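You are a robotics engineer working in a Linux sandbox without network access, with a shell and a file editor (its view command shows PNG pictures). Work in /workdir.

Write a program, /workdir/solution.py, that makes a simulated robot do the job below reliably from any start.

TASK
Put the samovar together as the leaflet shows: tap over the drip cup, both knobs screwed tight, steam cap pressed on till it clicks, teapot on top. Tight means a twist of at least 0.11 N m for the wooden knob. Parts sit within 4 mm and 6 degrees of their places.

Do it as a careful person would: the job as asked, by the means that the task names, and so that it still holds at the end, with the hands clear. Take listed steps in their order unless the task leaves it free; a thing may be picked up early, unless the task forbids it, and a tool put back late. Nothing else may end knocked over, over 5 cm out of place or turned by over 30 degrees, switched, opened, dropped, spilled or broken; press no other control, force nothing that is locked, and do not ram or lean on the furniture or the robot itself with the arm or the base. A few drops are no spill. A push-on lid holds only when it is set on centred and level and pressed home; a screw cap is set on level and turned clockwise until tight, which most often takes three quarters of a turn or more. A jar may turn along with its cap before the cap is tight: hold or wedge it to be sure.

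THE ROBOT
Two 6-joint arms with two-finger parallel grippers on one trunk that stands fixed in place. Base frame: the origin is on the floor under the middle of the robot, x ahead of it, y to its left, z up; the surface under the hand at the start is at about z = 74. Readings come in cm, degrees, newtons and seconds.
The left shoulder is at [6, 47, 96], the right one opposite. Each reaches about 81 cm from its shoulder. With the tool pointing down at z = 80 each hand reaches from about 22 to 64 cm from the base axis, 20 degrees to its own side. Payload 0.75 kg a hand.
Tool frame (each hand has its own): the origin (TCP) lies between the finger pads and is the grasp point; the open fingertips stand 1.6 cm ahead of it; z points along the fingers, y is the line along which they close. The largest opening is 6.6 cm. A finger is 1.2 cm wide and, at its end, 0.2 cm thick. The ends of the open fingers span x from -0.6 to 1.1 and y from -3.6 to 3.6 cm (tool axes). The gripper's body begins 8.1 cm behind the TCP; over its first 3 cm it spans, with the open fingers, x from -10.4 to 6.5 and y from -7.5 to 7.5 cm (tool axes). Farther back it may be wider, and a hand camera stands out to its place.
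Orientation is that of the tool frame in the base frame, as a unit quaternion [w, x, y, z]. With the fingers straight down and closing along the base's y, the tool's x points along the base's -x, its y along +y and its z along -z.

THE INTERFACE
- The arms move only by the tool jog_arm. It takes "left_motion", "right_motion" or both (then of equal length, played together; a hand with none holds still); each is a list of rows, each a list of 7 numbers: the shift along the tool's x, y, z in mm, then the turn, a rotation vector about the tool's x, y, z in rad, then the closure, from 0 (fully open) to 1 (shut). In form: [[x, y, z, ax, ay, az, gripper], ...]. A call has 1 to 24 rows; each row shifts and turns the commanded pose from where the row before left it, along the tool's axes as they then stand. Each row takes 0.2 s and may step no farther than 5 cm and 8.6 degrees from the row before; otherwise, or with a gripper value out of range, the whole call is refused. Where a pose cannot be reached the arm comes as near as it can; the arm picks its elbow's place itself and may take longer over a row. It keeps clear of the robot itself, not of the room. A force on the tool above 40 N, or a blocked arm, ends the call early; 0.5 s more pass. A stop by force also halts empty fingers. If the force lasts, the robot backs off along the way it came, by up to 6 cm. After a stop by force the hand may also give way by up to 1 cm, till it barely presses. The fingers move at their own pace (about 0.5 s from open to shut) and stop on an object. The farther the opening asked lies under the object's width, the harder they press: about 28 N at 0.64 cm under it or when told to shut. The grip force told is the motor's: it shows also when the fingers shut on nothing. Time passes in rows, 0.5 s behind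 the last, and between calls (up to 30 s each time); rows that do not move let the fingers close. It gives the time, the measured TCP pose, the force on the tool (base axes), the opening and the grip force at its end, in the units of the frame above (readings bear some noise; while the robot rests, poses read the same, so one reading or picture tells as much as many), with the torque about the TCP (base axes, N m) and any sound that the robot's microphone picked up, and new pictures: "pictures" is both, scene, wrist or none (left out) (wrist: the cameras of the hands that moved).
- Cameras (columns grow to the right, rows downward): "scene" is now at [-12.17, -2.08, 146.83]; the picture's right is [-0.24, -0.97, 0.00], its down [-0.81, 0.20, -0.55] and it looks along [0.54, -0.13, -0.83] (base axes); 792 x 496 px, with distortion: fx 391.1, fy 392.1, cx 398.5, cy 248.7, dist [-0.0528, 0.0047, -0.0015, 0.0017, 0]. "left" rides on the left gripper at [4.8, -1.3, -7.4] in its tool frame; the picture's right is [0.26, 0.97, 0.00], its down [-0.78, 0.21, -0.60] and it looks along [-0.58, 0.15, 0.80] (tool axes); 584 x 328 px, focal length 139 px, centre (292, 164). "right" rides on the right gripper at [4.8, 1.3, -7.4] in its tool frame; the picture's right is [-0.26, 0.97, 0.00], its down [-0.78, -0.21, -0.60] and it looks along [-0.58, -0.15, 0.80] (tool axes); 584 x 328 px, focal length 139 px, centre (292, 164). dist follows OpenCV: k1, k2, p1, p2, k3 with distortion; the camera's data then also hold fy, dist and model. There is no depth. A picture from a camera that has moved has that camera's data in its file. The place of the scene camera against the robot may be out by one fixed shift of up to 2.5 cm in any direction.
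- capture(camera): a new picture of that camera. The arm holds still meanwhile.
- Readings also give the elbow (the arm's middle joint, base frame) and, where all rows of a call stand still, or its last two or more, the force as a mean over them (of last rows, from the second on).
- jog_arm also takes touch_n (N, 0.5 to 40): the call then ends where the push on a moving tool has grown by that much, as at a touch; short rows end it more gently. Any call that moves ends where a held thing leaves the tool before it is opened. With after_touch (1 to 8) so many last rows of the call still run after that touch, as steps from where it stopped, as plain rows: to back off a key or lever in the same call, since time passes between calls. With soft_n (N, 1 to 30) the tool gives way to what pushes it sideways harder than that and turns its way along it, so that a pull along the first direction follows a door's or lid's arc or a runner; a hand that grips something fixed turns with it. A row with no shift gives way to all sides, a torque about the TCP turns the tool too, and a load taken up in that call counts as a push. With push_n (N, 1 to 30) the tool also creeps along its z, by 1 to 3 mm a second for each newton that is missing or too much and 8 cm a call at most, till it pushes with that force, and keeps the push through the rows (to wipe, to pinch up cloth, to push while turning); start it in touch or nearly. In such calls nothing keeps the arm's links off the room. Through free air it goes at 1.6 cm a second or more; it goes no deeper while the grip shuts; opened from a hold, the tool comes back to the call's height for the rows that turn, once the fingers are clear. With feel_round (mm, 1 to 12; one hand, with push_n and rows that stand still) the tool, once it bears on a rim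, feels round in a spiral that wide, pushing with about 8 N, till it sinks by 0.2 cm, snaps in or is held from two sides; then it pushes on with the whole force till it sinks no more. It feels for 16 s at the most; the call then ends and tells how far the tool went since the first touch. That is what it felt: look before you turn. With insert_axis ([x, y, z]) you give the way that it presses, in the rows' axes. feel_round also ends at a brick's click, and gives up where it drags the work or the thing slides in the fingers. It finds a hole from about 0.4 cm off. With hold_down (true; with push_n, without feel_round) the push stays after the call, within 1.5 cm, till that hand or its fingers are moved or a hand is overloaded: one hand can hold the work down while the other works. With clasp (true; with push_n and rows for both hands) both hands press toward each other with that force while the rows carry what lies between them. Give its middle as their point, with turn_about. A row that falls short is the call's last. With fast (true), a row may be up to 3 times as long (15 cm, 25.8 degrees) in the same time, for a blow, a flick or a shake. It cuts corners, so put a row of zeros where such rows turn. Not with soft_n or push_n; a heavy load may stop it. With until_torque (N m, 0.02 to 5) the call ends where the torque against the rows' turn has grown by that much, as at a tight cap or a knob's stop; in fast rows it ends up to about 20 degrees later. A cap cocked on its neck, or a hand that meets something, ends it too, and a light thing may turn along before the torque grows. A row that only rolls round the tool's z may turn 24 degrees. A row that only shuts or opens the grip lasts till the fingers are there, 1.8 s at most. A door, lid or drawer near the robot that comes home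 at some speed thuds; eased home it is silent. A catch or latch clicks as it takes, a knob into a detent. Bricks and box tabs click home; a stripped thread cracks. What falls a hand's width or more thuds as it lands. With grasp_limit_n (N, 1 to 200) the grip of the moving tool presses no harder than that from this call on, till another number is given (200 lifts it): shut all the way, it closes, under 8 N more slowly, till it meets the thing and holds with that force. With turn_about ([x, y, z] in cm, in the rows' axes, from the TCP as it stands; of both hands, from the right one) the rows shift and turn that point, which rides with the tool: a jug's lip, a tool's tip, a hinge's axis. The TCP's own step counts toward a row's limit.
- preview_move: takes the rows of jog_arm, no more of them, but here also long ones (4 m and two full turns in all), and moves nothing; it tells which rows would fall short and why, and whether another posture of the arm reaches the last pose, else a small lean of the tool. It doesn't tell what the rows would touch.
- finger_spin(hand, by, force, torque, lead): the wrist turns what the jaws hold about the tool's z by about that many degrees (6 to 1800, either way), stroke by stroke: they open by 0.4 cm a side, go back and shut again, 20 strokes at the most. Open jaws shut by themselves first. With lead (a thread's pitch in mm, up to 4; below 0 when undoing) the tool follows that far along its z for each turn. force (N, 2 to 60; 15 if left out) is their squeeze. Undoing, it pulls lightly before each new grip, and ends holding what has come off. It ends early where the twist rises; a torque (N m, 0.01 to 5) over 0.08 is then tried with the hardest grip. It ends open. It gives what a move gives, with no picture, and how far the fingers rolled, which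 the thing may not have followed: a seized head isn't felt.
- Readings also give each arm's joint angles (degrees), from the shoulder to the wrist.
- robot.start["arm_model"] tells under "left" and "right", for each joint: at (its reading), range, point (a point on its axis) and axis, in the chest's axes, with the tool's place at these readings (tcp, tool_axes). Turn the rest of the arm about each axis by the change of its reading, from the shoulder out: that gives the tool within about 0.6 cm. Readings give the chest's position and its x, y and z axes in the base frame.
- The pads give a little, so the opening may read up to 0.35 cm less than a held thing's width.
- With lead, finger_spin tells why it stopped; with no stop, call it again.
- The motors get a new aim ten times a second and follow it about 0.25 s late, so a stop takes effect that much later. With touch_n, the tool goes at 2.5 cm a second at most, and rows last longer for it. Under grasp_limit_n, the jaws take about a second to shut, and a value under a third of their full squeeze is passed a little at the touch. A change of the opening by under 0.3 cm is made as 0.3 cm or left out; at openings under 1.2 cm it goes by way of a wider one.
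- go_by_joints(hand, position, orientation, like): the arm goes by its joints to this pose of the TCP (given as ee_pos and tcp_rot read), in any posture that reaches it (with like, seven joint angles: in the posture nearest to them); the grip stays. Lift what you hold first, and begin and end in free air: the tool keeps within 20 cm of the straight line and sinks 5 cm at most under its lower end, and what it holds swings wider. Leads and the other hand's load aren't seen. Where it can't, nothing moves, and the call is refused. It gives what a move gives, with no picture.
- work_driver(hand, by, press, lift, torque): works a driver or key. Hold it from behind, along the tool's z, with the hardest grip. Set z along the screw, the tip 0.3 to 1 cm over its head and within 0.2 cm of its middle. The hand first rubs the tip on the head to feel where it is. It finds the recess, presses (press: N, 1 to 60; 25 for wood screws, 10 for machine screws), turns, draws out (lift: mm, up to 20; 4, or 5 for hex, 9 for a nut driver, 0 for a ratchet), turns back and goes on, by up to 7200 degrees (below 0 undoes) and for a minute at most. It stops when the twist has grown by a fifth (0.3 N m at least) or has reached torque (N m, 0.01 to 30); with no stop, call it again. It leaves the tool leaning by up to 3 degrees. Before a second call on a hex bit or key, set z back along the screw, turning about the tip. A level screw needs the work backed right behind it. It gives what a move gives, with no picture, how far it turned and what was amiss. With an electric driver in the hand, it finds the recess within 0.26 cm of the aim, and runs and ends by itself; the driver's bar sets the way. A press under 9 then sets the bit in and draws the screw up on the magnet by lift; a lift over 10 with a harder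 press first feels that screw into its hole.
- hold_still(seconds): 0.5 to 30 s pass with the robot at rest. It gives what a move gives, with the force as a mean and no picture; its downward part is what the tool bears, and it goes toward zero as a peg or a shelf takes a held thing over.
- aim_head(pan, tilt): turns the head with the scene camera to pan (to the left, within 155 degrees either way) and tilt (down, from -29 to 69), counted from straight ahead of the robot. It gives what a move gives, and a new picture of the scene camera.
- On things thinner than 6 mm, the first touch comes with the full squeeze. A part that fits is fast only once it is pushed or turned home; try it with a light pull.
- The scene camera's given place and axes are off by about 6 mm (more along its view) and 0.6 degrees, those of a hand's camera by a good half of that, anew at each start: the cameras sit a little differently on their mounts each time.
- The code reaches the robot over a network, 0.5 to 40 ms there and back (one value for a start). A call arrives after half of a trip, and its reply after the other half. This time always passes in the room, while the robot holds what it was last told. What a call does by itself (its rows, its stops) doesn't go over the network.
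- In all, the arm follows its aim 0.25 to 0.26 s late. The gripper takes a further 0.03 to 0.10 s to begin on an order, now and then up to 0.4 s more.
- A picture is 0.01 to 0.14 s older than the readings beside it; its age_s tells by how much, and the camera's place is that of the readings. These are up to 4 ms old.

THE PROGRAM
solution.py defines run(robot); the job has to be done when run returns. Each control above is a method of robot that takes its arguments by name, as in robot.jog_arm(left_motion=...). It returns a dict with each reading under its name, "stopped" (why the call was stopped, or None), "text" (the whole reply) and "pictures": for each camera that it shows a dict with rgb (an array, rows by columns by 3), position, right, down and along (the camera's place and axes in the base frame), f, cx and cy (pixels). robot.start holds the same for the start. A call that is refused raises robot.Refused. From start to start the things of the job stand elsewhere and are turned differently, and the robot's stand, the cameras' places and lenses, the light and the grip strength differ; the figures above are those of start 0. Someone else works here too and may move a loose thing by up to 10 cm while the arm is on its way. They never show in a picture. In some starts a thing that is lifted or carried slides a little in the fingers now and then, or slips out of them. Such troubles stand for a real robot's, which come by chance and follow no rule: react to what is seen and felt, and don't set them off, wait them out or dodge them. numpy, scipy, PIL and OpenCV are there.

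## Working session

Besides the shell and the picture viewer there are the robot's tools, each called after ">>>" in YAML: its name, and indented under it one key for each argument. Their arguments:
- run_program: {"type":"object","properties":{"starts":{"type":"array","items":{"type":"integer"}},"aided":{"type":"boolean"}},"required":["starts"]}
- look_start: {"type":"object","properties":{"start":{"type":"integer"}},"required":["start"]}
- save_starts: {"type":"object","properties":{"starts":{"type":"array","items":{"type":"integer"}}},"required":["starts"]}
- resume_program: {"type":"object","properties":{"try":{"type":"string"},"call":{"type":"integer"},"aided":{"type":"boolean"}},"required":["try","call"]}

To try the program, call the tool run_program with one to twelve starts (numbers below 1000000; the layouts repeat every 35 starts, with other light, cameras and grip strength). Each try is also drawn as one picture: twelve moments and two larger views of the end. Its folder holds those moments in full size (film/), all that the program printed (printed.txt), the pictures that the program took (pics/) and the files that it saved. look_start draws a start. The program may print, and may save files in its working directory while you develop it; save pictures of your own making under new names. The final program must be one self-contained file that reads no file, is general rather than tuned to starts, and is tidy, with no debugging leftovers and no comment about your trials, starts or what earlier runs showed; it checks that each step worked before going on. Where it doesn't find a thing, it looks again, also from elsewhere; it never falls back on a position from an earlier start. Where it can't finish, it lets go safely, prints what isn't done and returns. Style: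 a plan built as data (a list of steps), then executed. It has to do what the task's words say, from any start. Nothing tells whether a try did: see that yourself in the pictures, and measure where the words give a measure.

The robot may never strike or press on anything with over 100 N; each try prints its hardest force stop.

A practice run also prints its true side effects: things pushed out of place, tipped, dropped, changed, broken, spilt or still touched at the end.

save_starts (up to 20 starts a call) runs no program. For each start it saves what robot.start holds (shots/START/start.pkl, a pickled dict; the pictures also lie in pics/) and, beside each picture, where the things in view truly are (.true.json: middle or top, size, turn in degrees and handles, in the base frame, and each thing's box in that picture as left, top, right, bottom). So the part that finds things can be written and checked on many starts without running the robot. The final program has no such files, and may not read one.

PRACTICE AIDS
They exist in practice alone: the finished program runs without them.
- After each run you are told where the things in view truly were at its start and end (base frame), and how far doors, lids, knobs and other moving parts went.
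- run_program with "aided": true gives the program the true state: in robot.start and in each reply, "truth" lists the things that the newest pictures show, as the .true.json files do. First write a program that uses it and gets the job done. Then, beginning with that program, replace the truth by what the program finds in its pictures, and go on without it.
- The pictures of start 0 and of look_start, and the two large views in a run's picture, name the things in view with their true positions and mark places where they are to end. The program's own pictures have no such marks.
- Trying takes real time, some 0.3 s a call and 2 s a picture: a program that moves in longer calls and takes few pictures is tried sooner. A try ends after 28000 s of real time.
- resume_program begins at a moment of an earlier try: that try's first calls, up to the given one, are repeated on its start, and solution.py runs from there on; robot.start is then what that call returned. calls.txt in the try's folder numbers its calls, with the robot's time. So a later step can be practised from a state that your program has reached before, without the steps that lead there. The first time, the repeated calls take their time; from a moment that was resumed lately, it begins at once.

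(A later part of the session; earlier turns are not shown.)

```bash
cd /workdir/dev; cat src/90_hands.py
```

```text
# ---------------------------------------------------------------- handling

ON_TABLE, HELD_BY = spread(50, .03, .2, 500), spread(.2, 50, 500, 500)
RELEASE_HEIGHTS = {'drop': .75, 'rest': .25, 'centre': .25, 'stand': -.15}  # cm over the seat
STROKE = 170.  # degrees that the wrist rolls either way
FREE_TURN, MOST_TURN = 1950, 2900  # degrees
RISING, TIGHT = .04, .155  # N m beyond the wrist's friction
LEAN_PER_TWIST = 1.8  # cm for a N m
SCREW_PUSH = .25  # cm by which the hand aims under the knob while it turns it
HARDEST_PRESS = 32.  # N
LEAN_PER_PUSH = .025  # cm for a N
UNPRESSED = .3  # cm that a cap stands over its seat before it snaps on
FREE_TO_SPIN = {'tap key'}  # what may turn unseen in its seat while other parts are handled
SHUT = .12  # cm of opening under which the fingers are empty


class Worker(Planner):
    """Picks parts up, carries them and sets them down, looking before each touch."""

    def __init__(self, robot):
        super().__init__(robot)
        self.held, self.shaken = None, set()

    def forget(self, name):
        """Give up what is believed of a part, so that it is searched for anew; one that bears others stays under them."""
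        if not self.belief.riders(name):
            if self.belief.parents[name] in PARTS:
                self.last_seats[name] = self.belief.offsets[name]
            self.belief.hang(name, None)
            self.known = [other for other in self.known if other != name]

    def rest_on_seat(self, name):
        """Take it as known that a part is down on its seat, however it is turned."""
        step = STEPS[name]
        seat = raised(self.seat(name), THREAD * (step.finish == 'screw'))
        seat = seat @ turn(Z, turn_from(seat, self.belief.pose(name)))
        self.belief.pin(name, step.onto, seat, spread(50 if step.finish == 'centre' else .15, .05, 1, 500))

    def lose(self, name):
        """A part has left the fingers: it lies in its seat if it was just over that, else who knows where."""
        step = STEPS[name]
        offset = (self.belief.pose(name) - self.seat(name))[:3, 3] if step.onto in self.done else np.full(3, np.inf)
        self.belief.hang(name, step.onto if norm(offset[:2]) < 3 else None)
        if self.belief.parents[name]:
            self.belief.loosen(name, spread(.4 + norm(offset[:2]) / 2, 3, 5, 3))
            self.rest_on_seat(name)
        if norm(offset[:2]) > 1.5 or offset[2] > step.depth + 1:
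            self.forget(name)

    def confirm(self, hand, name):
        """Look whether a part that has left the fingers lies where it is believed; in doubt, with the head too.

        One that was toppled may have turned on the way, so it is searched for anew.
        """
        if self.toppled[name]:
            self.forget(name)
            self.survey()
        elif self.look(hand, name) is False and not self.belief.riders(name):
            say('UNCONFIRMED', name)  #dev
            if not self.overlook(name):
                self.forget(name)
                raise Trouble(f'the {name} is not where it was left')

    def check(self, hand, name):
        """Look, and insist that a part on the table is about where it was believed."""
        before = self.belief.pose(name)
        if not self.look(hand, name) and not self.belief.parents[name]:
            self.forget(name)
            raise Trouble(f'the {name} does not show where it was')
        self.need_all()
        moved = between(before, self.belief.pose(name))
        if norm(moved[:2]) > 2 or norm(moved[3:]) > .2:
            raise Trouble(f'the {name} has moved')

    def inspect(self, name):
        """Look down on a cap from three sides, since in one picture its ways of lying on the table are much alike."""
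        part, middle, merits = PARTS[name], shift(Z * CAP.height / 2), 0
        above = shift((self.belief.pose(name) @ middle)[:2, 3], TABLE + 5)
        costs = holding_costs(name, above[None], self.things())[0]
        for rows in np.split(np.arange(len(costs)), 3):
            row = rows[costs[rows].min(1).argmin()]
            hand, grips, tool = holds(name)[costs[row].argmin()]
            if np.isinf(costs[row].min()):
                continue
            self.arms[hand].set_fingers(grips.opening)
            self.go(hand, self.belief.readings_for(hand, above @ turn(Z, part.turns[row]) @ tool))
            picture = self.picture(hand)
            if not self.find(picture, name, above[:2, 3], 8):
                raise Trouble(f'the {name} does not show where it was')
            poses = [shift(((self.belief.pose(name) - rest) @ middle)[:2, 3], 0) @ rest for rest in part.rests + part.falls]
            poses = [swung(CAP, pose, yaw) for pose in poses for yaw in (ONE_WAY if on_end(pose) else ANY_TURN)]
            merits += np.array([refine(picture, FALLEN_CAP, pose, pose, spread(.5, .6, 1, 4))[2] for pose in poses])
            best = poses[merits.argmax()]
            self.enter(name, best, spread(.5, .03, .2, .1 if on_end(best) else 8))
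            self.spot(picture, name, FALLEN_CAP, needed=FAINT)
            say('  inspected', *[(round(lean(poses[k])), round(heading(poses[k][:3, 2])), merits[k].round(2)) for k in np.argsort(-merits)[:5]], true_gap(self, name))  #dev

    def grasp(self, name, leg):
        arm, grips, belief = self.arms[leg.hand], leg.grips, self.belief

        def tool(height=0.):
            return raised(belief.pose(name) @ leg.grip, height)

        self.need_all()
        self.failed.append(tool())
        arm.set_fingers(grips.opening)
        self.go(leg.hand, belief.readings_for(leg.hand, tool(grips.rise + 1)))
        self.check(leg.hand, name)
        if clearance(*arm_balls(leg.hand, solve(leg.hand, tool()), hand_balls(grips.opening)), self.things([name]), False) < -.5:
            raise Trouble(f'something is in the way to the {name}')
        arm.glide(tool(grips.rise - 2))
        self.check(leg.hand, name)
        arm.settle(tool(grips.rise - 2), PAD, across=.13, up=.3)
        arm.glide(tool(.1))
        arm.settle(tool(), PAD, across=.15, tries=6)
        say('  pick', name, leg.hand, 'miss', between(arm.tool, tool()), arm.joints, true_gap(self, name))  #dev
        self.handled.add(name)
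        if norm(between(arm.tool, tool())[:3]) > .8:
            raise Trouble(f'the hand does not get at the {name}')
        arm.bear(0)
        width = arm.set_fingers(0)
        say('  width', width)  #dev
        if not max(grips.width - .6, SHUT) < width < grips.width + 1:
            self.forget(name)
            raise Trouble(f'the fingers missed the {name}')
        self.failed.pop()
        self.last_seats.pop(name, None)
        self.shaken = FREE_TO_SPIN - {name}
        belief.hang(name, leg.hand)
        belief.loosen(name, spread(.15, .1, 1.5, 1.5))

    def drag(self, name, leg):
        """Turn a part on its seat, or slide it on the table, bearing some of its weight."""
        arm, belief, under = self.arms[leg.hand], self.belief, self.belief.parents[name]
        place = inv(belief.pose(under)) @ leg.goal
        self.grasp(name, leg)
        leg = leg._replace(goal=belief.pose(under) @ place)
        arm.bear(min(leg.grips.load, 2 if under else HEAVY))
        for share in (0, .8, .5):
            behind = (arm.aim - arm.aims_for(arm.joints)) * [1, 0, 0, 1, 0, 1] * share
            step = between(belief.pose(name), leg.goal)
            count = int(max(norm(step[:2]), 15 * abs(step[5])) / .6) + 2
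            poses = slid(belief.pose(name), leg.goal, np.arange(1, count + 1) / count) @ inv(belief.offsets[name])
            for piece in np.array_split(poses, count // 12 + 1):
                arm.send(arm.aims_for(np.array([belief.readings_for(leg.hand, pose) for pose in piece])) + behind)
                say('  drag', between(leg.goal, belief.pose(name)) * [1, 1, 1, 57, 57, 57], self.reply[leg.hand + '_width'], self.reply[leg.hand + '_contact_force'])  #dev
        belief.loosen(name, spread(.1, .1, 1, 2) if under else spread(.4, .2, 1, 6))
        if under == 'urn':
            belief.loosen(under, spread(.05, .02, .2, 6))
        self.let_go(name, leg, under)
        if under:
            self.rest_on_seat(name)
        self.look(leg.hand, name)
        say('  dragged', between(leg.goal, belief.pose(name)) * [1, 1, 1, 57, 57, 57], true_gap(self, name))  #dev

    def lift(self, name, leg):
        arm, belief = self.arms[leg.hand], self.belief
        lifted = raised(arm.tool, 3)
        belief.loads[leg.hand] = leg.grips.load
        arm.bear(leg.grips.load)
        for _ in range(3):
            if arm.tool[2, 3] < lifted[2, 3] - .7:
                arm.glide(lifted)
        self.held = name, leg
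        midway = [leg.grip @ shift(PAD)] + [np.eye(4)] * (leg.grips is KEY_BY_FACES)
        for place in midway:
            point = (belief.pose(name) @ place)[:3, 3]
            belief.gauge(name, leg.hand, point, arm.tool[:3, 1], (arm.tool[:3, 3] - point) @ arm.tool[:3, 1], .04)
        if PARTS[name].turns != ANY_TURN:
            squared = belief.turn_doubt(name, leg.hand) < (20 if PARTS[name].shape is KEY else 4.5)
            belief.loosen(name, spin(belief.pose(name), 20 if squared else 8))
            if squared:
                belief.align(name, leg.hand, arm.tool @ inv(leg.grip), .8)
        self.watch(leg.hand, name, 0)
        say('  in hand', between(inv(leg.grip), belief.offsets[name]) * [1, 1, 1, 57, 57, 57], true_gap(self, name))  #dev

    def fasten(self, name):
        """Take it as known that a part is fixed on its seat."""
        self.held = None
        self.belief.enter(name, shift(STEPS[name].seat), spread(.02, .04, .2, .1), STEPS[name].onto)

    def screw(self, name, leg, free_turn):
        """Turn a knob on its stud: by whole strokes for free_turn degrees, then little by little till it is tight.

        Each new grip is centred on the stud. The twist would turn the lid along, so the hand leans the other way as it grows.
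        """
        arm, lid = self.arms[leg.hand], self.belief.pose(STEPS[name].onto)
        self.fasten(name)
        self.belief.loosen(STEPS[name].onto, spread(.1, .02, .2, 20))
        self.belief.loosen('urn', spread(.05, .02, .2, 4))
        arm.bear(0)
        toward = inv(jacobian(chain(leg.hand, arm.joints)))[:5, :3]
        against = unit(np.cross(Z, arm.tool[:3, 3] - lid[:3, 3]))
        stud = np.r_[arm.tool[:2, 3], min(arm.tool[2, 3], (self.seat(name) @ leg.grip)[2, 3] + THREAD - .2)]
        easy, turned, twists, twist = arm.aim[:5], 0, [], 0
        while twist < TIGHT:
            if turned > MOST_TURN:
                self.belief.hang(name, leg.hand)
                self.held = name, leg
                raise Trouble(f'the {name} does not get tight')
            if arm.aim[5] > STROKE - (60 if twist > RISING else 5):
                arm.send(np.r_[easy, arm.aim[5] - 7 * twist][None])
                place = arm.tool[:3, 3] if twist > RISING else stud - Z * PITCH * turned / 360
                arm.set_fingers(leg.grips.width + 1)
                arm.roll(-STROKE)
                say('  sprang', arm.tool[:3, 3] - place)  #dev
                easy = easy + .7 * toward @ (place - arm.tool[:3, 3])
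                arm.settle(shift(place - arm.tool[:3, 3]) @ arm.tool, across=.17, up=.3)
                if arm.set_fingers(0) < leg.grips.width - .6:
                    self.forget(name)
                    raise Trouble(f'the {name} has come off its stud')
            step = min(STROKE - arm.aim[5], 3 if twist > RISING else max(free_turn - turned, 6))
            pushing = easy + toward @ (against * LEAN_PER_TWIST * twist * (twist > RISING) - Z * SCREW_PUSH)
            if step > 6:
                arm.roll(arm.aim[5] + step, pushing, until_torque=2 * TIGHT)
            else:
                arm.roll(arm.aim[5] + step, pushing)
            turned += step
            easy = easy + toward @ against * ((stud - arm.tool[:3, 3]) @ against) * min(step / 60, .4)
            twists.append(self.reply[leg.hand + '_wrist_torque'][2])
            twist = np.mean(twists[-3:]) - min(np.median(twists), .05)
            if twist > RISING or step > 6: say(f'  TURN {turned:.0f} {twists[-1]} {twist:.3f}', self.reply[leg.hand + '_contact_force'], arm.tool[:3, 3] - self.belief.pose(name)[:3, 3], self.reply[leg.hand + '_width'])  #dev
        self.fastened.append(name)

    def press(self, name, hand):
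        """Push a cap down with the tips of the shut fingers, harder and harder, till a snap is heard.

        The push would tip the urn, so the hand leans toward its middle as the push grows.
        """
        arm, snaps = self.arms[hand], self.snaps
        self.look(hand)
        arm.set_fingers(0)
        tip = np.array([.18 - np.clip(3 * arm.tool[2, 0], -.5, .5), 0, 1.6])
        top = self.seat(name)[:3, 3] + Z * (PARTS[name].shape.height + UNPRESSED)
        start = arm.before_dip(shift(top - apply(arm.tool, tip[None])[0]) @ arm.tool, .62)
        arm.glide(start)
        arm.settle(start, tip, .1, .2)
        arm.dip(1.5, resistance=4)
        touching, place, leaning = arm.joints, arm.tool[:3, 3], 0
        inward = unit((self.belief.pose('urn')[:3, 3] - top) * [1, 1, 0])
        toward = inv(jacobian(chain(hand, touching)))[:, :3] @ inward
        for push in np.arange(8, 1.6 * HARDEST_PRESS, 2):
            if self.snaps == snaps and arm.upthrust < HARDEST_PRESS and apply(arm.tool, tip[None])[0, 2] > top[2] - .8:
                leaning += .5 * (place - arm.tool[:3, 3]) @ inward
                arm.bear(-push, touching + toward * (leaning + LEAN_PER_PUSH * (push - 8)))
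                say('  press', arm.upthrust, arm.tool[2, 3], self.reply[hand + '_contact_force'], apply(arm.tool, tip[None])[0] - top)  #dev
        arm.bear(0, touching)
        arm.glide(raised(arm.tool, 3), free=False)
        arm.set_fingers(PARTS[name].grips[0].opening)
        self.belief.loosen('urn', spread(.05, .02, .2, 2))
        if self.snaps == snaps:
            raise Trouble(f'the {name} does not click')

    def let_go(self, name, leg, onto):
        arm, belief = self.arms[leg.hand], self.belief
        self.held = None
        if belief.parents[name] == leg.hand:
            belief.hang(name, onto)
            belief.loosen(name, spread(.2, .15, 2, 1))
        else:
            belief.pin(name, leg.hand, shift((arm.tool @ inv(leg.grip) - belief.pose(name))[:3, 3]) @ belief.pose(name), HELD_BY)
        if onto is None:
            belief.pin(name, None, leg.goal, ON_TABLE)
        belief.loads[leg.hand] = 0
        arm.bear(0)
        arm.set_fingers(min(self.reply[leg.hand + '_width'] + 1.1, leg.grips.opening))
        say('  opened', between(belief.pose(name) @ leg.grip, arm.tool) * [1, 1, 1, 57, 57, 57])  #dev
        arm.glide(raised(arm.tool, leg.grips.rise), pace=.5, free=False)

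    def deliver(self, name, leg):
        """Take the held part to the leg's end, and leave it there."""
        belief, snaps, self.held = self.belief, self.snaps, (name, leg)
        step = STEPS[name] if leg.final else Step(name, None, None, 0., 'stand')
        place, thread = inv(belief.pose(step.onto)) @ leg.goal, THREAD * (step.finish == 'screw')
        approach = Approach(self, leg.hand, name, step.onto, raised(place, thread), step.depth - thread)
        self.go(leg.hand, belief.readings_for(leg.hand, approach.tool(step.depth + 2.5)))
        approach.watch(.1)
        if step.finish == 'screw':
            approach.catch_thread()
            self.screw(name, leg, FREE_TURN)
        elif step.finish == 'press':
            approach.insert()
        else:
            approach.set_down(RELEASE_HEIGHTS[step.finish], step.finish == 'centre')
        say('  down', between(approach.goal, belief.pose(name)) * [1, 1, 1, 57, 57, 57])  #dev
        felt_home = leg.final and (approach.height < .5 or approach.gives_way) and PARTS[name].shape.radius < SMALL
        self.let_go(name, leg, step.onto)
        if felt_home and name not in self.fastened:
            self.rest_on_seat(name)
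        if step.finish == 'press':
            if self.snaps == snaps:
                self.press(name, leg.hand)
            self.fasten(name)
            self.fastened.append(name)
        self.confirm(leg.hand, step.onto if name in self.fastened else name)
        say('  placed', name, between(approach.goal, belief.pose(name)) * [1, 1, 1, 57, 57, 57], true_gap(self, name))  #dev

    def screw_on(self, name, leg):
        """Finish a knob that was left on its stud."""
        self.grasp(name, leg)
        self.screw(name, leg, 0)
        self.let_go(name, leg, STEPS[name].onto)
        self.look(leg.hand, STEPS[name].onto)

    def carry(self, name, leg):
        """Take a part along one leg of its way. A wide one will hide its seat, so that is looked at first."""
        say('LEG', name, leg.hand, f'cost {leg.cost:.1f}', leg.final, self.belief.pose(name)[:3, 3].round(), '->', leg.goal[:3, 3].round(), f'yaw {heading(leg.goal[:3, 0]):.0f} lean {lean(leg.goal):.0f} tilt {180 - lean(leg.goal @ leg.grip):.0f}')  #dev
        onto = STEPS[name].onto if leg.final else None
        place = inv(self.belief.pose(onto)) @ leg.goal
        if onto and PARTS[name].shape.radius > 6 and not self.belief.parents[name]:
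            self.go(leg.hand, self.belief.readings_for(leg.hand, raised(leg.goal @ leg.grip, STEPS[name].depth + 1)))
            self.look(leg.hand)
        if onto and self.foot_astray():
            raise Trouble('the foot has moved')
        self.grasp(name, leg)
        self.lift(name, leg)
        self.deliver(name, leg._replace(goal=self.belief.pose(onto) @ place))

    def recover(self):
        """After trouble: get both hands empty and clear of all things."""
        for hand, arm in self.arms.items():
            name, leg = self.held if self.held and self.held[1].hand == hand else (None, None)
            width, lost = self.reply[hand + '_width'], []
            if name and width < max(leg.grips.width - .6, SHUT):
                name = self.held = None
            if not name:
                lost = [part for part in PARTS if self.belief.parents.get(part) == hand]
                for part in lost:
                    self.lose(part)
                self.belief.loads[hand] = arm.load = 0
                if width < WIDEST - .3:
                    arm.set_fingers(min(width + 1.5, WIDEST))
            if clearance(*arm_balls(hand, arm.joints, hand_balls(width)), self.things()) < 2 or arm.adrift:
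                arm.glide(raised(arm.tool, 6), free=False)
            if name:
                self.deliver(name, self.leg_aside(name, leg))
            for part in set(lost) & set(self.known):
                self.confirm(hand, part)
```

```bash
cd /workdir/dev; cat src/95_job.py; cat devhooks.py
```

```text
# ---------------------------------------------------------------- the job

TRIES = 10
ELBOW_ROOM = Shape(20, [], [(0, 0, 13, 0, 20)])


class Builder(Worker):
    """Carries out the steps of the plan."""

    def unblock(self, name, plan, keep_clear, depth):
        """Move aside a part that leaves plan no room for this one. False: there is none."""
        other = self.blocker(name, plan) if depth < 2 else None
        if other:
            self.stage(other, keep_clear + [(ELBOW_ROOM, shift(self.belief.pose(name)[:2, 3], TABLE))], depth + 1)
        return bool(other)

    def stage(self, name, keep_clear, depth=0, insist=True):
        """Move a part till it can be taken straight to its seat when its turn comes; returns that last leg."""
        def plan(without=()):
            return self.next_leg(name, without, keep_clear)

        for _ in range(6):
            if PARTS[name].shape is CAP and name in self.handled and not self.belief.parents[name]:
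                self.inspect(name)
            leg = plan()
            if leg.final or np.isinf(leg.cost) and not insist:
                return leg
            if np.isfinite(leg.cost):
                self.carry(name, leg)
            elif not np.allclose(self.lifting_place(name), self.belief.pose(name)):
                self.slide(name, self.lifting_place(name), keep_clear, depth)
            elif not self.unblock(name, plan, keep_clear, depth):
                break
        raise Trouble(f'no way leads the {name} to its seat')

    def stage_all(self, name, path, keep_clear):
        """Clear a part's path, and make sure that it will put no other part out of reach."""
        for other in self.loose():
            pose = self.belief.pose(other)
            if other not in (name, 'foot'):
                in_the_way = gaps_to(name, path, [(PARTS[other].shape, pose)]).min() < 1.2
                self.stage(other, keep_clear, insist=in_the_way or name != 'foot')

    def slide(self, name, goal, keep_clear=(), depth=0):
        def plan(without=()):
            return self.slide_leg(name, goal, without)

        path = slid(self.belief.pose(name), goal, np.linspace(0, 1, 16))
        keep_clear = list(keep_clear) + [(PARTS[name].shape, pose) for pose in path]
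        if depth == 0:
            self.stage_all(name, path, keep_clear)
        for _ in range(4):
            leg = plan()
            if np.isfinite(leg.cost):
                say('SLIDE', name, leg.hand, f'cost {leg.cost:.1f}', leg.final, self.belief.pose(name)[:3, 3], f'yaw {heading(self.belief.pose(name)[:3, 0]):.0f} ->', leg.goal[:3, 3], f'yaw {heading(leg.goal[:3, 0]):.0f} tilt {180 - lean(leg.goal @ leg.grip):.0f}')  #dev
                return self.drag(name, leg)
            if not self.unblock(name, plan, keep_clear, depth):
                break
        raise Trouble(f'no room to take hold of the {name}')

    def set_up(self, name):
        """Slide the foot till it stands where both hands can build on it."""
        for count in range(7):
            if not self.choose_site(5 + 1.5 * count):
                return self.done.append(name)
            self.slide(name, self.site)
        raise Trouble(f'the {name} does not follow')

    def bring(self, name):
        if name in self.twins and PARTS[name].turns == ONE_WAY:
            self.overlook()
        if name == 'urn':
            self.stage_all(name, self.seat(name)[None], [])
        on_its_stud = STEPS[name].finish == 'screw' and self.belief.parents[name] == STEPS[name].onto
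        (self.screw_on if on_its_stud else self.carry)(name, self.stage(name, []))

    def seated(self, name, strictness):
        """Whether a part is down on its seat, however it is turned."""
        step = STEPS[name]
        if self.belief.parents[name] != step.onto or step.finish in ('screw', 'press'):
            return name in self.fastened
        unsure = PARTS[name].turns == ONE_WAY and self.belief.turn_doubt(name, step.onto) > 1.3
        say('  yaw doubt', name, self.belief.turn_doubt(name, step.onto))  #dev
        if step.finish == 'centre' or unsure:
            self.overlook()
        offset = inv(self.seat(name)) @ self.belief.pose(name)
        say('  misfit', name, between(np.eye(4), offset) * [1, 1, 1, 57, 57, 57], true_gap(self, name))  #dev
        if (offset[2, 3] > .45 or lean(offset) > 4.5 or norm(offset[:2, 3]) > 1.2) and not self.belief.riders(name):
            return False
        self.rest_on_seat(name)
        aside = norm((self.belief.pose(name) - self.seat(name))[:2, 3])
        say('  aside', aside)  #dev
        return step.finish != 'centre' or aside < .4 * max(strictness, .6) or bool(self.belief.riders(name))

    def turned(self, name):
        """A part's turn against the samovar, whose heading lies between those of its foot and its urn."""
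        part, urn = (turn_from(self.belief.pose('foot'), self.belief.pose(each)) for each in (name, 'urn'))
        return part - .67 * urn * ('urn' in self.done)

    def askew(self, name):
        """By how many degrees a seated part is turned from how it ought to be."""
        turns = PARTS[name].turns
        return 0 if turns == ANY_TURN else min(wrap(self.turned(name) - np.array(turns)), key=abs)

    def put(self, name):
        """Bring a part to its seat, and set it right there, to within a share of what the task allows. False: it was so."""
        self.done = [other for other in self.done if other != name]
        for count, strictness in enumerate((.5, .5, .65, .8, 1)):
            if not self.seated(name, strictness):
                self.bring(name)
            elif abs(self.askew(name)) > 6 * strictness or name in self.shaken:
                self.slide(name, self.belief.pose(name) @ turn(Z, -self.askew(name)), depth=2)
            else:
                if PARTS[name].turns == ANY_TURN:
                    self.belief.offsets[name] = self.belief.offsets[name] @ turn(Z, -self.turned(name))
                self.done.append(name)
                return count > 0
        raise Trouble(f'the {name} does not sit well')

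    def do(self, step):
        if self.missing():
            self.survey()
        if self.foot_astray():
            self.done.remove('foot')
        if 'foot' not in self.done:
            self.set_up('foot')
        if step.onto:
            self.put(step.part)
        for _ in range(4):
            if not any([self.put(name) for name in step.disturbs]):
                return
        raise Trouble('setting one part right keeps turning another')

    def attempt(self, step):
        """Carry out a step, mending what goes wrong on the way. False: it can't be done."""
        for tries in range(TRIES):
            try:
                if tries:
                    self.recover()
                if tries % 3 == 2:
                    self.overlook()
                checkpoint(self, step)  #dev
                self.do(step)
                return True
            except (Trouble, LinAlgError) as trouble:
                say('TROUBLE', trouble)  #dev
                print(f'{step.part}: {trouble}')
        return False

    def withdraw(self):
        """End with both hands empty and parked; what can't be put aside is lowered till it touches, and let go."""
        for tries in range(TRIES):
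            try:
                if self.held and tries > 2:
                    (name, leg), self.held = self.held, None
                    self.arms[leg.hand].dip(self.belief.pose(name)[2, 3] - TABLE)
                self.recover()
                for hand in HANDS:
                    self.park(hand)
                return
            except Trouble as trouble:
                print(f'withdrawing: {trouble}')


def run(robot):
    builder = Builder(robot)
    for step in PLAN:
        if not builder.attempt(step):
            break
    builder.withdraw()
    undone = builder.loose()
    print('Not done: ' + ', '.join(undone) if undone else 'The samovar is put together.')
import pickle,sys,traceback
np.set_printoptions(precision=2,suppress=True,linewidth=200)
LOG=[];VIEWS=[];TRUTH={}
TN={'samovar foot':'foot','ash pan':'ash pan','iron grate':'grate','samovar urn':'urn','tap key':'tap key','ring lid':'ring lid','wooden knob':'knob','steam cap':'steam cap','samovar crown':'crown','small teapot':'teapot','small teapot lid':'teapot lid','key block':'key block'}
TOFF={'foot':[0,5.9,0],'urn':[0,3.8,0],'teapot':[-.045,0,0]}
TH={'foot':6.2,'ash pan':2,'grate':2.8,'urn':17.8,'tap key':6.3,'ring lid':3.4,'knob':3.6,'steam cap':2.1,'crown':4.5,'teapot':7.9,'teapot lid':3.3,'key block':2.2}
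def say(*a):
    with open('say.txt','a') as f: print(f'[{len(LOG)}]',*a,file=f)
def tpose(t):
    n=TN[t['name']]
    if t['tilt']>45: return shift(t['centre'])@turn(Z,t['yaw'])@turn(Y,t['tilt'])@shift(0,0,-TH[n]/2)
    return shift(t['centre'])@turn(Z,t['yaw'])@shift(TOFF.get(n,[0,0,0]))@shift(0,0,-TH[n]/2)
def record(rig,control,arguments):
    r=rig.reply;LOG.append((control,arguments if control!='jog_arm' else None,{**{k:v for k,v in r.items() if k!='arm_model'},'aims':{h:a.aim for h,a in getattr(rig,'arms',{}).items()}}))
    if r['stopped']: say('STOPPED',control,r['stopped'])
    for l in r['text'].split('\n'):
        if 'sound' in l or 'hear' in l or 'microphone' in l: say('SOUND',l)
def record_shot(rig,shot):
    rig.reply={**rig.reply,**shot};record(rig,'capture',None)
def true_of(rig,name):
    n='knob' if 'knob' in name else name
    c=[t for t in rig.reply.get('truth',[]) if TN.get(t['name'])==n]
    if c: return min(c,key=lambda t:norm(tpose(t)[:3,3]-rig.belief.pose(name)[:3,3]))
def overlay(p,shape,pose,n=300,screens=()):
    half=max(shape.radius,shape.height/2)*1.15+.8
    c=pose[:3,3]+pose[:3,2]*shape.height*.6;o=p.pose[:3,3]
    z=unit(c-o);d=norm(c-o);x=unit(np.cross(p.pose[:3,1],z));y=np.cross(z,x)
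    u=np.linspace(-half,half,n);U,V=np.meshgrid(u,u)
    im=cv2.remap(p.rgb,p.project(c+U[...,None]*x+V[...,None]*y).astype(np.float32),None,cv2.INTER_CUBIC)
    im=np.clip(255*(np.maximum(im,0)/255)**.75,0,255).astype(np.uint8)
    P,px,nr,ti=placed_marks(p,shape,pose,screens)
    if len(P):
        off,pl=edge_offsets(p,px,nr,ti,1.5,.7)
        for Q,a,b in zip(P-o,off,pl):
            uv=(np.array([Q@x,Q@y])/(Q@z)*d/half+1)*(n-1)/2
            cv2.circle(im,tuple(np.rint(np.clip(uv,-999,999)*4).astype(int)),5,(0,0,255) if b>.3 and abs(a)<.7 else (255,0,0),-1,cv2.LINE_AA,2)
    return im
def trace_spot(rig,picture,camera,name,shape,screens,pose,step,share,seen,count,surprise,good):
    t=true_of(rig,name) if name not in HANDS else None
    d=norm(pose[:3,3]-picture.pose[:3,3])
    say('    spot',name.ljust(11),'ok ' if good else 'BAD',f'd{d:.0f} sh{share:.2f} n{seen}/{count} sur{surprise:.1f}',step[:3],np.degrees(step[3:]).round(1),'' if t is None else f"true-fit {tpose(t)[:3,3]-pose[:3,3]} yaw {wrap(t['yaw']-heading(pose[:3,0])):.0f} tilt {t['tilt']}")
    VIEWS.append((len(LOG),name,camera,picture.pose.copy(),pose.copy(),[(n,rig.belief.pose(n)) for n in rig.known if n!=name],good,share))
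def dump():
    pickle.dump((LOG,VIEWS),open('log.pkl','wb'))
def true_gap(w,name):
    t=true_of(w,name)
    if not t: return ''
    return f"TRUE z {t['foot_top_z']} c {t['centre']} tilt {t['tilt']} yaw {t['yaw']} belief-err {w.belief.pose(name)[:3,3]-tpose(t)[:3,3]}"
def checkpoint(w,step):
    say('STEP',step.part,'t',w.reply['time'])
    st={k:v for k,v in w.__dict__.items() if k not in ('robot','arms','reply')}
    arms={h:{k:v for k,v in a.__dict__.items() if k not in ('call','belief')} for h,a in w.arms.items()}
    with open(f'ck{len(LOG)}.pkl','wb') as f: pickle.dump(({**st,'belief':w.belief.__dict__,'held':None},arms,step.part),f)
def restore(robot,path):
    st,arms,part=pickle.loads(path);w=Builder.__new__(Builder);w.__dict__.update(st);w.belief=Belief.__new__(Belief);w.belief.__dict__.update(st['belief'])
    w.__dict__.setdefault('handled',set(PARTS));w.__dict__.setdefault('failed',[]);w.__dict__.setdefault('last_seats',{});w.__dict__.setdefault('shaken',set());w.__dict__.setdefault('toppled',dict.fromkeys(PARTS,False))
    w.robot,w.reply=robot,robot.start;w.arms={h:Arm(h,w.call,w.belief) for h in HANDS}
    for h in HANDS: w.arms[h].__dict__.update(arms[h])
    return w,part
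```

```bash
cd /workdir/dev; cat src/80_rig.py; cat cq9.py; cat sq3.py; cat lib.py; ls /workdir/runs | tail -30; df -h /workdir | tail -1
```

```text
# ---------------------------------------------------------------- rig

PARKED = {hand: solve(hand, shift(26, SHOULDERS[hand][1], 109) @ DOWN) for hand in HANDS}
MODEL_ERROR = spread(.035, .05, .3, .3)
SLIPPED, PUSHED = spread(.6, .6, 6, 6), spread(2, .03, .2, 8)
SHOWN, FAINT = .45, .35  # the shares of its marks from which a part counts as seen, at once or where no other pose fits better
SMALL = 4.  # the radius under which a picture tells little of a part in the hand or on its seat


class Rig:
    """The robot's arms and cameras, and what they have shown so far."""

    def __init__(self, robot):
        self.robot, self.belief, self.reply = robot, Belief(), robot.start
        self.known, self.fastened, self.handled, self.snaps = [], [], set(), 0
        self.twins, self.last_seats, self.toppled = {}, {}, dict.fromkeys(PARTS, False)
        for hand in HANDS:
            self.belief.read(hand, read_joints(robot.start, hand))
            mount = inv(read_pose(robot.start, hand)) @ Picture(robot.start['pictures'][hand]).pose
            self.belief.enter(hand + ' camera', mount, spread(.3, .35, .25, .25), hand)
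        self.arms = {hand: Arm(hand, self.call, self.belief) for hand in HANDS}

    def call(self, control, **arguments):
        try:
            self.reply = getattr(self.robot, control)(**arguments)
        except self.robot.Refused as refusal:
            raise Trouble(f'a move was refused: {refusal}') from None
        self.snaps += any(sound in (self.reply.get('heard') or '') for sound in ('snap', 'click'))
        for hand in HANDS:
            self.belief.read(hand, read_joints(self.reply, hand))
        record(self, control, arguments)  #dev
        return self.reply

    def enter(self, name, offset, doubt, parent=None):
        self.belief.enter(name, offset, doubt, parent)
        self.known = [other for other in PARTS if other in self.known or other == name]

    def things(self, without=()):
        return [(PARTS[name].shape, self.belief.pose(name)) for name in self.known if name not in without]

    def play(self, name, slide, swing):
        """The covariance of a held part's slip between the pads, by so many cm and degrees."""
        pads = self.belief.pose(self.belief.parents[name]) @ shift(PAD)
        x, y, z = pads[:3, :3].T
        swinging = one_way(np.cross(y, self.belief.pose(name)[:3, 3] - pads[:3, 3]), y) * np.radians(swing) ** 2
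        return one_way(x * slide, 0, 0, 0) + one_way(z * slide, 0, 0, 0) + swinging

    def picture(self, source):
        """A new picture of the scene camera or of a hand's, with the robot itself masked."""
        shot = self.robot.capture(camera=source)
        record_shot(self, shot)  #dev
        picture = Picture(shot['pictures'][source], self.belief.pose(source + ' camera'))
        picture.camera = source + ' camera'
        if source in HANDS:
            for hull, side in itertools.product(FINGER_HULLS, (1, -1)):
                corners = apply(self.arms[source].tool, (np.array(hull) + Y * self.reply[source + '_width'] / 2) * [1, side, 1])
                cv2.fillConvexPoly(picture.free, cv2.convexHull(np.clip(picture.project(corners), -3e3, 3e3).astype(np.int32)), 0)
            picture.free = cv2.erode(picture.free, np.ones((5, 5)))
            picture.free[285:] = 0
        hide_platform(picture)
        balls = [ball for hand in HANDS if hand != source for ball in zip(*arm_balls(hand, self.arms[hand].joints, hand_balls(WIDEST)))]
        return covered(picture, [(Shape(0, [], [(0, 0, radius, -radius, radius)]), shift(middle)) for middle, radius in balls])

    def calibrate(self, hand, data):
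        """Learn where a hand's camera sits from a picture of its open fingers."""
        picture = Picture(data)
        picture.camera = hand + ' camera'
        self.spot(picture, hand, finger_shape(hand), needed=.6)

    def spot(self, picture, name, shape, starts=None, needed=SHOWN, slack=np.zeros((6, 6))):
        """Fit a thing from the best of starts, or near where it is believed; slack is the covariance of an unnoticed move.

        Returns the share of its marks that show, and learns from the fit if that is over needed. None: it is out of view.
        """
        picture.pose, prior = self.belief.pose(picture.camera), self.belief.pose(name)
        screens = self.things([name])
        count = len(placed_marks(picture, shape, prior, screens)[0])
        if count < 18:
            return None
        doubt = self.belief.relation(name, picture.camera)[1]
        loose = 3 * (doubt + slack) + 4 * MODEL_ERROR
        fits = [refine(picture, shape, start, prior, loose, screens)
                for start in starts or likely_poses(picture, shape, prior, doubt + slack, screens)]
        pose, information, share, seen = max(fits, key=lambda fit: fit[2] * min(fit[3], count))
        error = MODEL_ERROR + one_way((prior - picture.pose)[:3, 3] * (.003 + .025 / shape.radius), 0, 0, 0)
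        if shape is KEY:
            error = error + spin(prior, 5)
        if shape in (URN, LID, TEAPOT) and seen:
            looks, screens, turned, plain = self.find_turn(picture, name, pose, loose)
            angle = turn_from(prior, turned)
            jumped = abs(angle) > 1.5 + 2.5 * np.degrees(np.sqrt(doubt[5, 5]))
            if not plain or jumped and not fits_better(picture, looks, turned, turned @ turn(Z, -angle), screens):
                if plain: say('    JUMP REFUSED', name, angle)  #dev
                turned, error = pose, error + spin(prior, 50)
            elif jumped:
                slack = slack + spin(prior, angle)
                loose = 3 * (doubt + slack) + 4 * MODEL_ERROR
            say('    turn', name, plain, f'{turn_from(prior, turned):.1f}')  #dev
            pose, information, share, seen = refine(picture, looks, turned, prior, loose, screens, ROUNDS[2:])
        step = between(prior, pose)
        surprise = step @ inv(loose) @ step
        trace_spot(self, picture, picture.camera, name, shape, screens, pose, step, share, seen, count, surprise, share > needed and seen > .6 * count and surprise < 12)  #dev
        if seen < .6 * count or surprise > 12:
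            return 0.
        if share > needed:
            blur = inv(np.eye(6) + information @ error)
            if slack.any():
                self.belief.loosen(name, slack)
            self.belief.learn(name, picture.camera, blur @ information, blur @ (information + inv(loose)) @ step)
        return share

    def find_turn(self, picture, name, pose, doubt):
        """For a nearly round part: the shape to fit, what may hide it, its pose as best turned, and whether plainly so."""
        shape = PARTS[name].shape
        if shape is not LID:
            return shape, self.things([name]), *best_fitted_turn(picture, shape, pose, self.things([name]))
        knobs = [knob for knob in self.fastened if STEPS[knob].finish == 'screw']
        studs, screens = [STEPS[knob].seat[:2] for knob in knobs], self.things([name, *knobs])
        turned, plain = best_turn(picture, lid_pins(studs), pose, np.clip(80 * np.sqrt(doubt[5, 5]), 16, 50), screens)
        if plain:
            return lid_pins(studs, LID_RINGS.edges), screens, turned, True
        return LID_RINGS, self.things([name]), pose, False

    def weigh_twin(self, picture, name):
        """Gather evidence on whether a part on the table stands as believed or the other way round."""
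        shape, pose = PARTS[name].shape, self.belief.pose(name)
        picture.pose, poses = self.belief.pose(picture.camera), [pose, swung(shape, pose, 180)]
        if shape is LID:
            poses[1] = best_turn(picture, lid_pins(), poses[1], 165, self.things([name]))[0]
        fits = [refine(picture, shape, start, start, spread(.5, .1, 1, 3), self.things([name]))[2:] for start in poses]
        if max(share for share, _ in fits) > .45:
            self.twins[name] += evidence(*fits[0]) - evidence(*fits[1])
            say('    twin', name, self.twins[name])  #dev
        if self.twins[name] < 0:
            self.belief.enter(name, poses[1], spread(.5, .03, .2, 4))
            self.twins[name] *= -1
        if self.twins[name] > 40:
            del self.twins[name]

    def find(self, picture, name, middle=(50, 0), span=66):
        """Search a picture for a part on the table, and take it up into the belief."""
        part, picture.pose = PARTS[name], self.belief.pose(picture.camera)
        self.known = [other for other in self.known if other != name]
        say('   find', name)  #dev
        rests = part.rests + part.falls * (name in self.handled)
        others = self.things([name, *self.belief.riders(name)])
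        others += [(PARTS[lost].shape, self.belief.pose(STEPS[lost].onto) @ seat) for lost, seat in self.last_seats.items()]
        found = locate(covered(picture, others), tones(picture), part, rests, middle, span)
        if found:
            fitted, resting = found
            faceless = part.turns == ANY_TURN and on_end(resting)
            self.toppled[name] = part.turns == ONE_WAY and not on_end(resting)
            self.enter(name, resting, spread(2, .03, .2, .1 if faceless else 8))
            self.spot(picture, name, part.shape, [fitted], needed=.3)
            if part.turns == ONE_WAY or lean(resting) > 45 and part.shape is not CAP:
                self.twins[name] = 0.
                self.weigh_twin(picture, name)
        return bool(found)

    def gone(self, picture, name, share):
        """Whether a part on the table is plainly not where it was believed."""
        shape, pose, others = PARTS[name].shape, self.belief.pose(name), self.things([name])
        if shape is FOOT and share < .1 and 'urn' not in self.belief.riders(name):
            if len(placed_marks(picture, shape, pose, others)[0]) > 60:
                return True
        return share <= SHOWN and vanished(covered(picture, others), tones(picture), shape, pose)

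    def study(self, picture):
        """Learn from all parts in a picture; tells for each the share of its marks that show where it was believed."""
        eye, zoom = picture.pose[:3, 3], picture.focal[0] / 139
        reach = {name: norm(self.belief.pose(name)[:3, 3] - eye) / zoom for name in self.known}
        order = sorted(self.known, key=lambda name: reach[name] / PARTS[name].shape.radius ** .5)
        shares = {name: self.spot(picture, name, PARTS[name].shape) for name in order if reach[name] < 25 + 5 * PARTS[name].shape.radius}
        for name, share in shares.items():
            if share is None or self.belief.parents[name]:
                continue
            if self.gone(picture, name, share):
                say('VANISHED', name)  #dev
                shares[name] = float(self.find(picture, name, self.belief.pose(name)[:2, 3], 14))
            elif name in self.twins:
                self.weigh_twin(picture, name)
        return shares

    def look(self, source, name=None):
        """Learn from a new picture; tells whether the named part shows where it was believed or nearby. None: it is out of view."""
        picture = self.picture(source)
        share = self.study(picture).get(name)
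        if share is None:
            return None
        if share > SHOWN or name not in self.known:
            return bool(share > SHOWN)
        shape, parent = PARTS[name].shape, self.belief.parents[name]
        if parent in HANDS:
            moved = self.spot_slipped(picture, name, share)
        elif parent and shape.radius < SMALL and share > FAINT:
            return True
        else:
            slack = PUSHED if not parent else spin(self.belief.pose(name), 15) if shape is KEY else SLIPPED
            moved = (self.spot(picture, name, shape, needed=.55, slack=slack) or 0) > .55
        if moved or (shape.radius > SMALL or not parent) and (self.spot(picture, name, shape, needed=FAINT) or 0) > FAINT:
            return True
        return not parent and self.find(picture, name, self.belief.pose(name)[:2, 3], 14)

    def spot_slipped(self, picture, name, share):
        """Whether a held part shows better than by this share once it is taken to have slid or swung between the pads."""
        shape, pose, pads = PARTS[name].shape, self.belief.pose(name), self.belief.pose(self.belief.parents[name]) @ shift(PAD)
        slides = np.array([shift(x, 0, z) for x, z in itertools.product((-.5, 0, .5), repeat=2)])
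        guesses, needed = [(shape, slides, .4, 2)], .58
        if shape is CAP:
            guesses += [(CAP_BEFORE_BRASS, slides[[4]], .1, 1), (CAP_BEFORE_BRASS, slides, .4, 2)]
        if shape.radius > SMALL:
            guesses, needed = [(shape, np.vstack([slides, turn(Y, range(-44, 45, 4))]), .4, 16)], max(share + .08, .4)
        return any((self.spot(picture, name, looks, list(pads @ slips @ inv(pads) @ pose), needed, self.play(name, slide, swing)) or 0) > needed
                   for looks, slips, slide, swing in guesses)

    def watch(self, hand, name, creep):
        """Look at a held part, which may have crept by about so much in the fingers. False: a big one does not show."""
        self.belief.loosen(name, self.play(name, creep, 10 * creep))
        return self.look(hand, name) is not False or PARTS[name].shape.radius < SMALL or bool(self.look('scene', name))
exec(open('lib.py').read())
import re,time
class R: pass
for run in ('057_start255','057_start253'):
    d=f'/workdir/runs/{run}'
    n=[re.match(r'\[(\d+)',l).group(1) for l in open(d+'/say.txt') if 'STEP steam cap' in l][0]
    R.start={'left_width':6.6,'right_width':6.6}
    w,part=restore(R,open(f'{d}/ck{n}.pkl','rb').read());name='steam cap'
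    p0=w.belief.pose(name)[:2,3]
    for xy in (p0,(45,30),(35,-30),(55,-25)):
        w.enter(name,shift(xy,0)@lying(2.1,Y,180),spread(.1,.03,.2,.1));print(run,xy)
        for k in range(4):
            leg=w.next_leg(name)
            if np.isinf(leg.cost): print('   none');break
            print('  ',leg.hand,round(leg.cost,1),leg.final,leg.goal[:3,3].round(),round(lean(leg.goal)),round(180-lean(w.belief.pose(name)@leg.grip)),round(180-lean(leg.goal@leg.grip)))
            if leg.final: break
            w.enter(name,leg.goal,spread(.1,.03,.2,.1))
exec(open('lib.py').read())
class R: start={'left_width':6.6,'right_width':6.6}
for n in (204,238):
  w,part=restore(R,open(f'/workdir/runs/059_start260/ck{n}.pkl','rb').read());w.done=[]
  for r in (6.5,8): print(w.choose_site(r),w.site[:3,3],heading(w.site[:3,0]))
import glob,sys
for f in sorted(glob.glob('/workdir/dev/src/*.py'))+['/workdir/dev/devhooks.py']: exec(compile(open(f).read(),f,'exec'))
from mont import montage
def say(*a): pass
SH={n:(KNOB if n=='knob' else PARTS[n].shape) for n in TN.values()}
def load(run):
    d=glob.glob(f'/workdir/runs/{run}*')[0];return pickle.load(open(d+'/log.pkl','rb'))
def mask(p,tool,w):
    for hull, side in itertools.product(FINGER_HULLS, (1, -1)):
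        c=apply(tool,(np.array(hull)+Y*w/2)*[1,side,1]);cv2.fillConvexPoly(p.free,cv2.convexHull(np.clip(p.project(c),-3e3,3e3).astype(np.int32)),0)
    p.free=cv2.erode(p.free,np.ones((5,5)));p.free[285:]=0
def truecam(r,h,P0,mount,skip=()):
    p=Picture(r['pictures'][h],P0.copy());mask(p,P0@inv(mount),r[h+'_width'])
    A=[(SH[TN[t['name']]],tpose(t),t) for t in r['truth'] if t['name'] in TN]
    T=[(s,g) for s,g,t in A if t['tilt'] in (0,92) and norm(g[:3,3]-P0[:3,3])<60 and TN[t['name']] not in skip]
    def marks():
        L=[placed_marks(p,s,g,[(a,b) for a,b,_ in A if b is not g]) for s,g in T];return [np.concatenate(x) for x in zip(*L)]
    if not T or len(marks()[0])<60: return None
    for reach,blur in ((9,2.5),(7,2.),(5,1.5),(4,1.5),(3,1.),(2,.7),(1.5,.7),(1.5,.7)):
        P,px,nr,ti=marks();off,pl=edge_offsets(p,px,nr,ti,reach,blur);J=-pixel_slopes(p,P,nr,p.pose[:3,3]);e=off*.4
        for _ in range(5):
            w=pl/(1+(e/(.3*reach))**2)**2;H=J.T*w@J+np.diag([1,1,1,300,300,300]);d=np.linalg.solve(H,J.T*w@off);e=off-J@d
        p.pose=nudge(p.pose,d)
    return p.pose,(pl*np.exp(-(e/.8)**2)).mean(),len(P),H
def mounts(LOGV,start):
    r=pickle.load(open(f'/workdir/shots/{start%35}/start.pkl','rb'))
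    M={}
    for i,name,camera,cp,pose,_,_,_ in LOGV:
        if name in HANDS: M[name]=inv(pose)@cp
    return M
057_start250
057_start251
057_start252
057_start253
057_start254
057_start255
057_start256
058_start257
058_start258
058_start259
058_start260
058_start261
058_start262
058_start263
058_start264
058_start265
058_start266
059_start260
060_start267
060_start268
060_start269
060_start270
060_start271
060_start272
060_start273
060_start274
060_start275
060_start276
060_start277
060_start278
/dev/vda        252G   19G   63G  23% /
```

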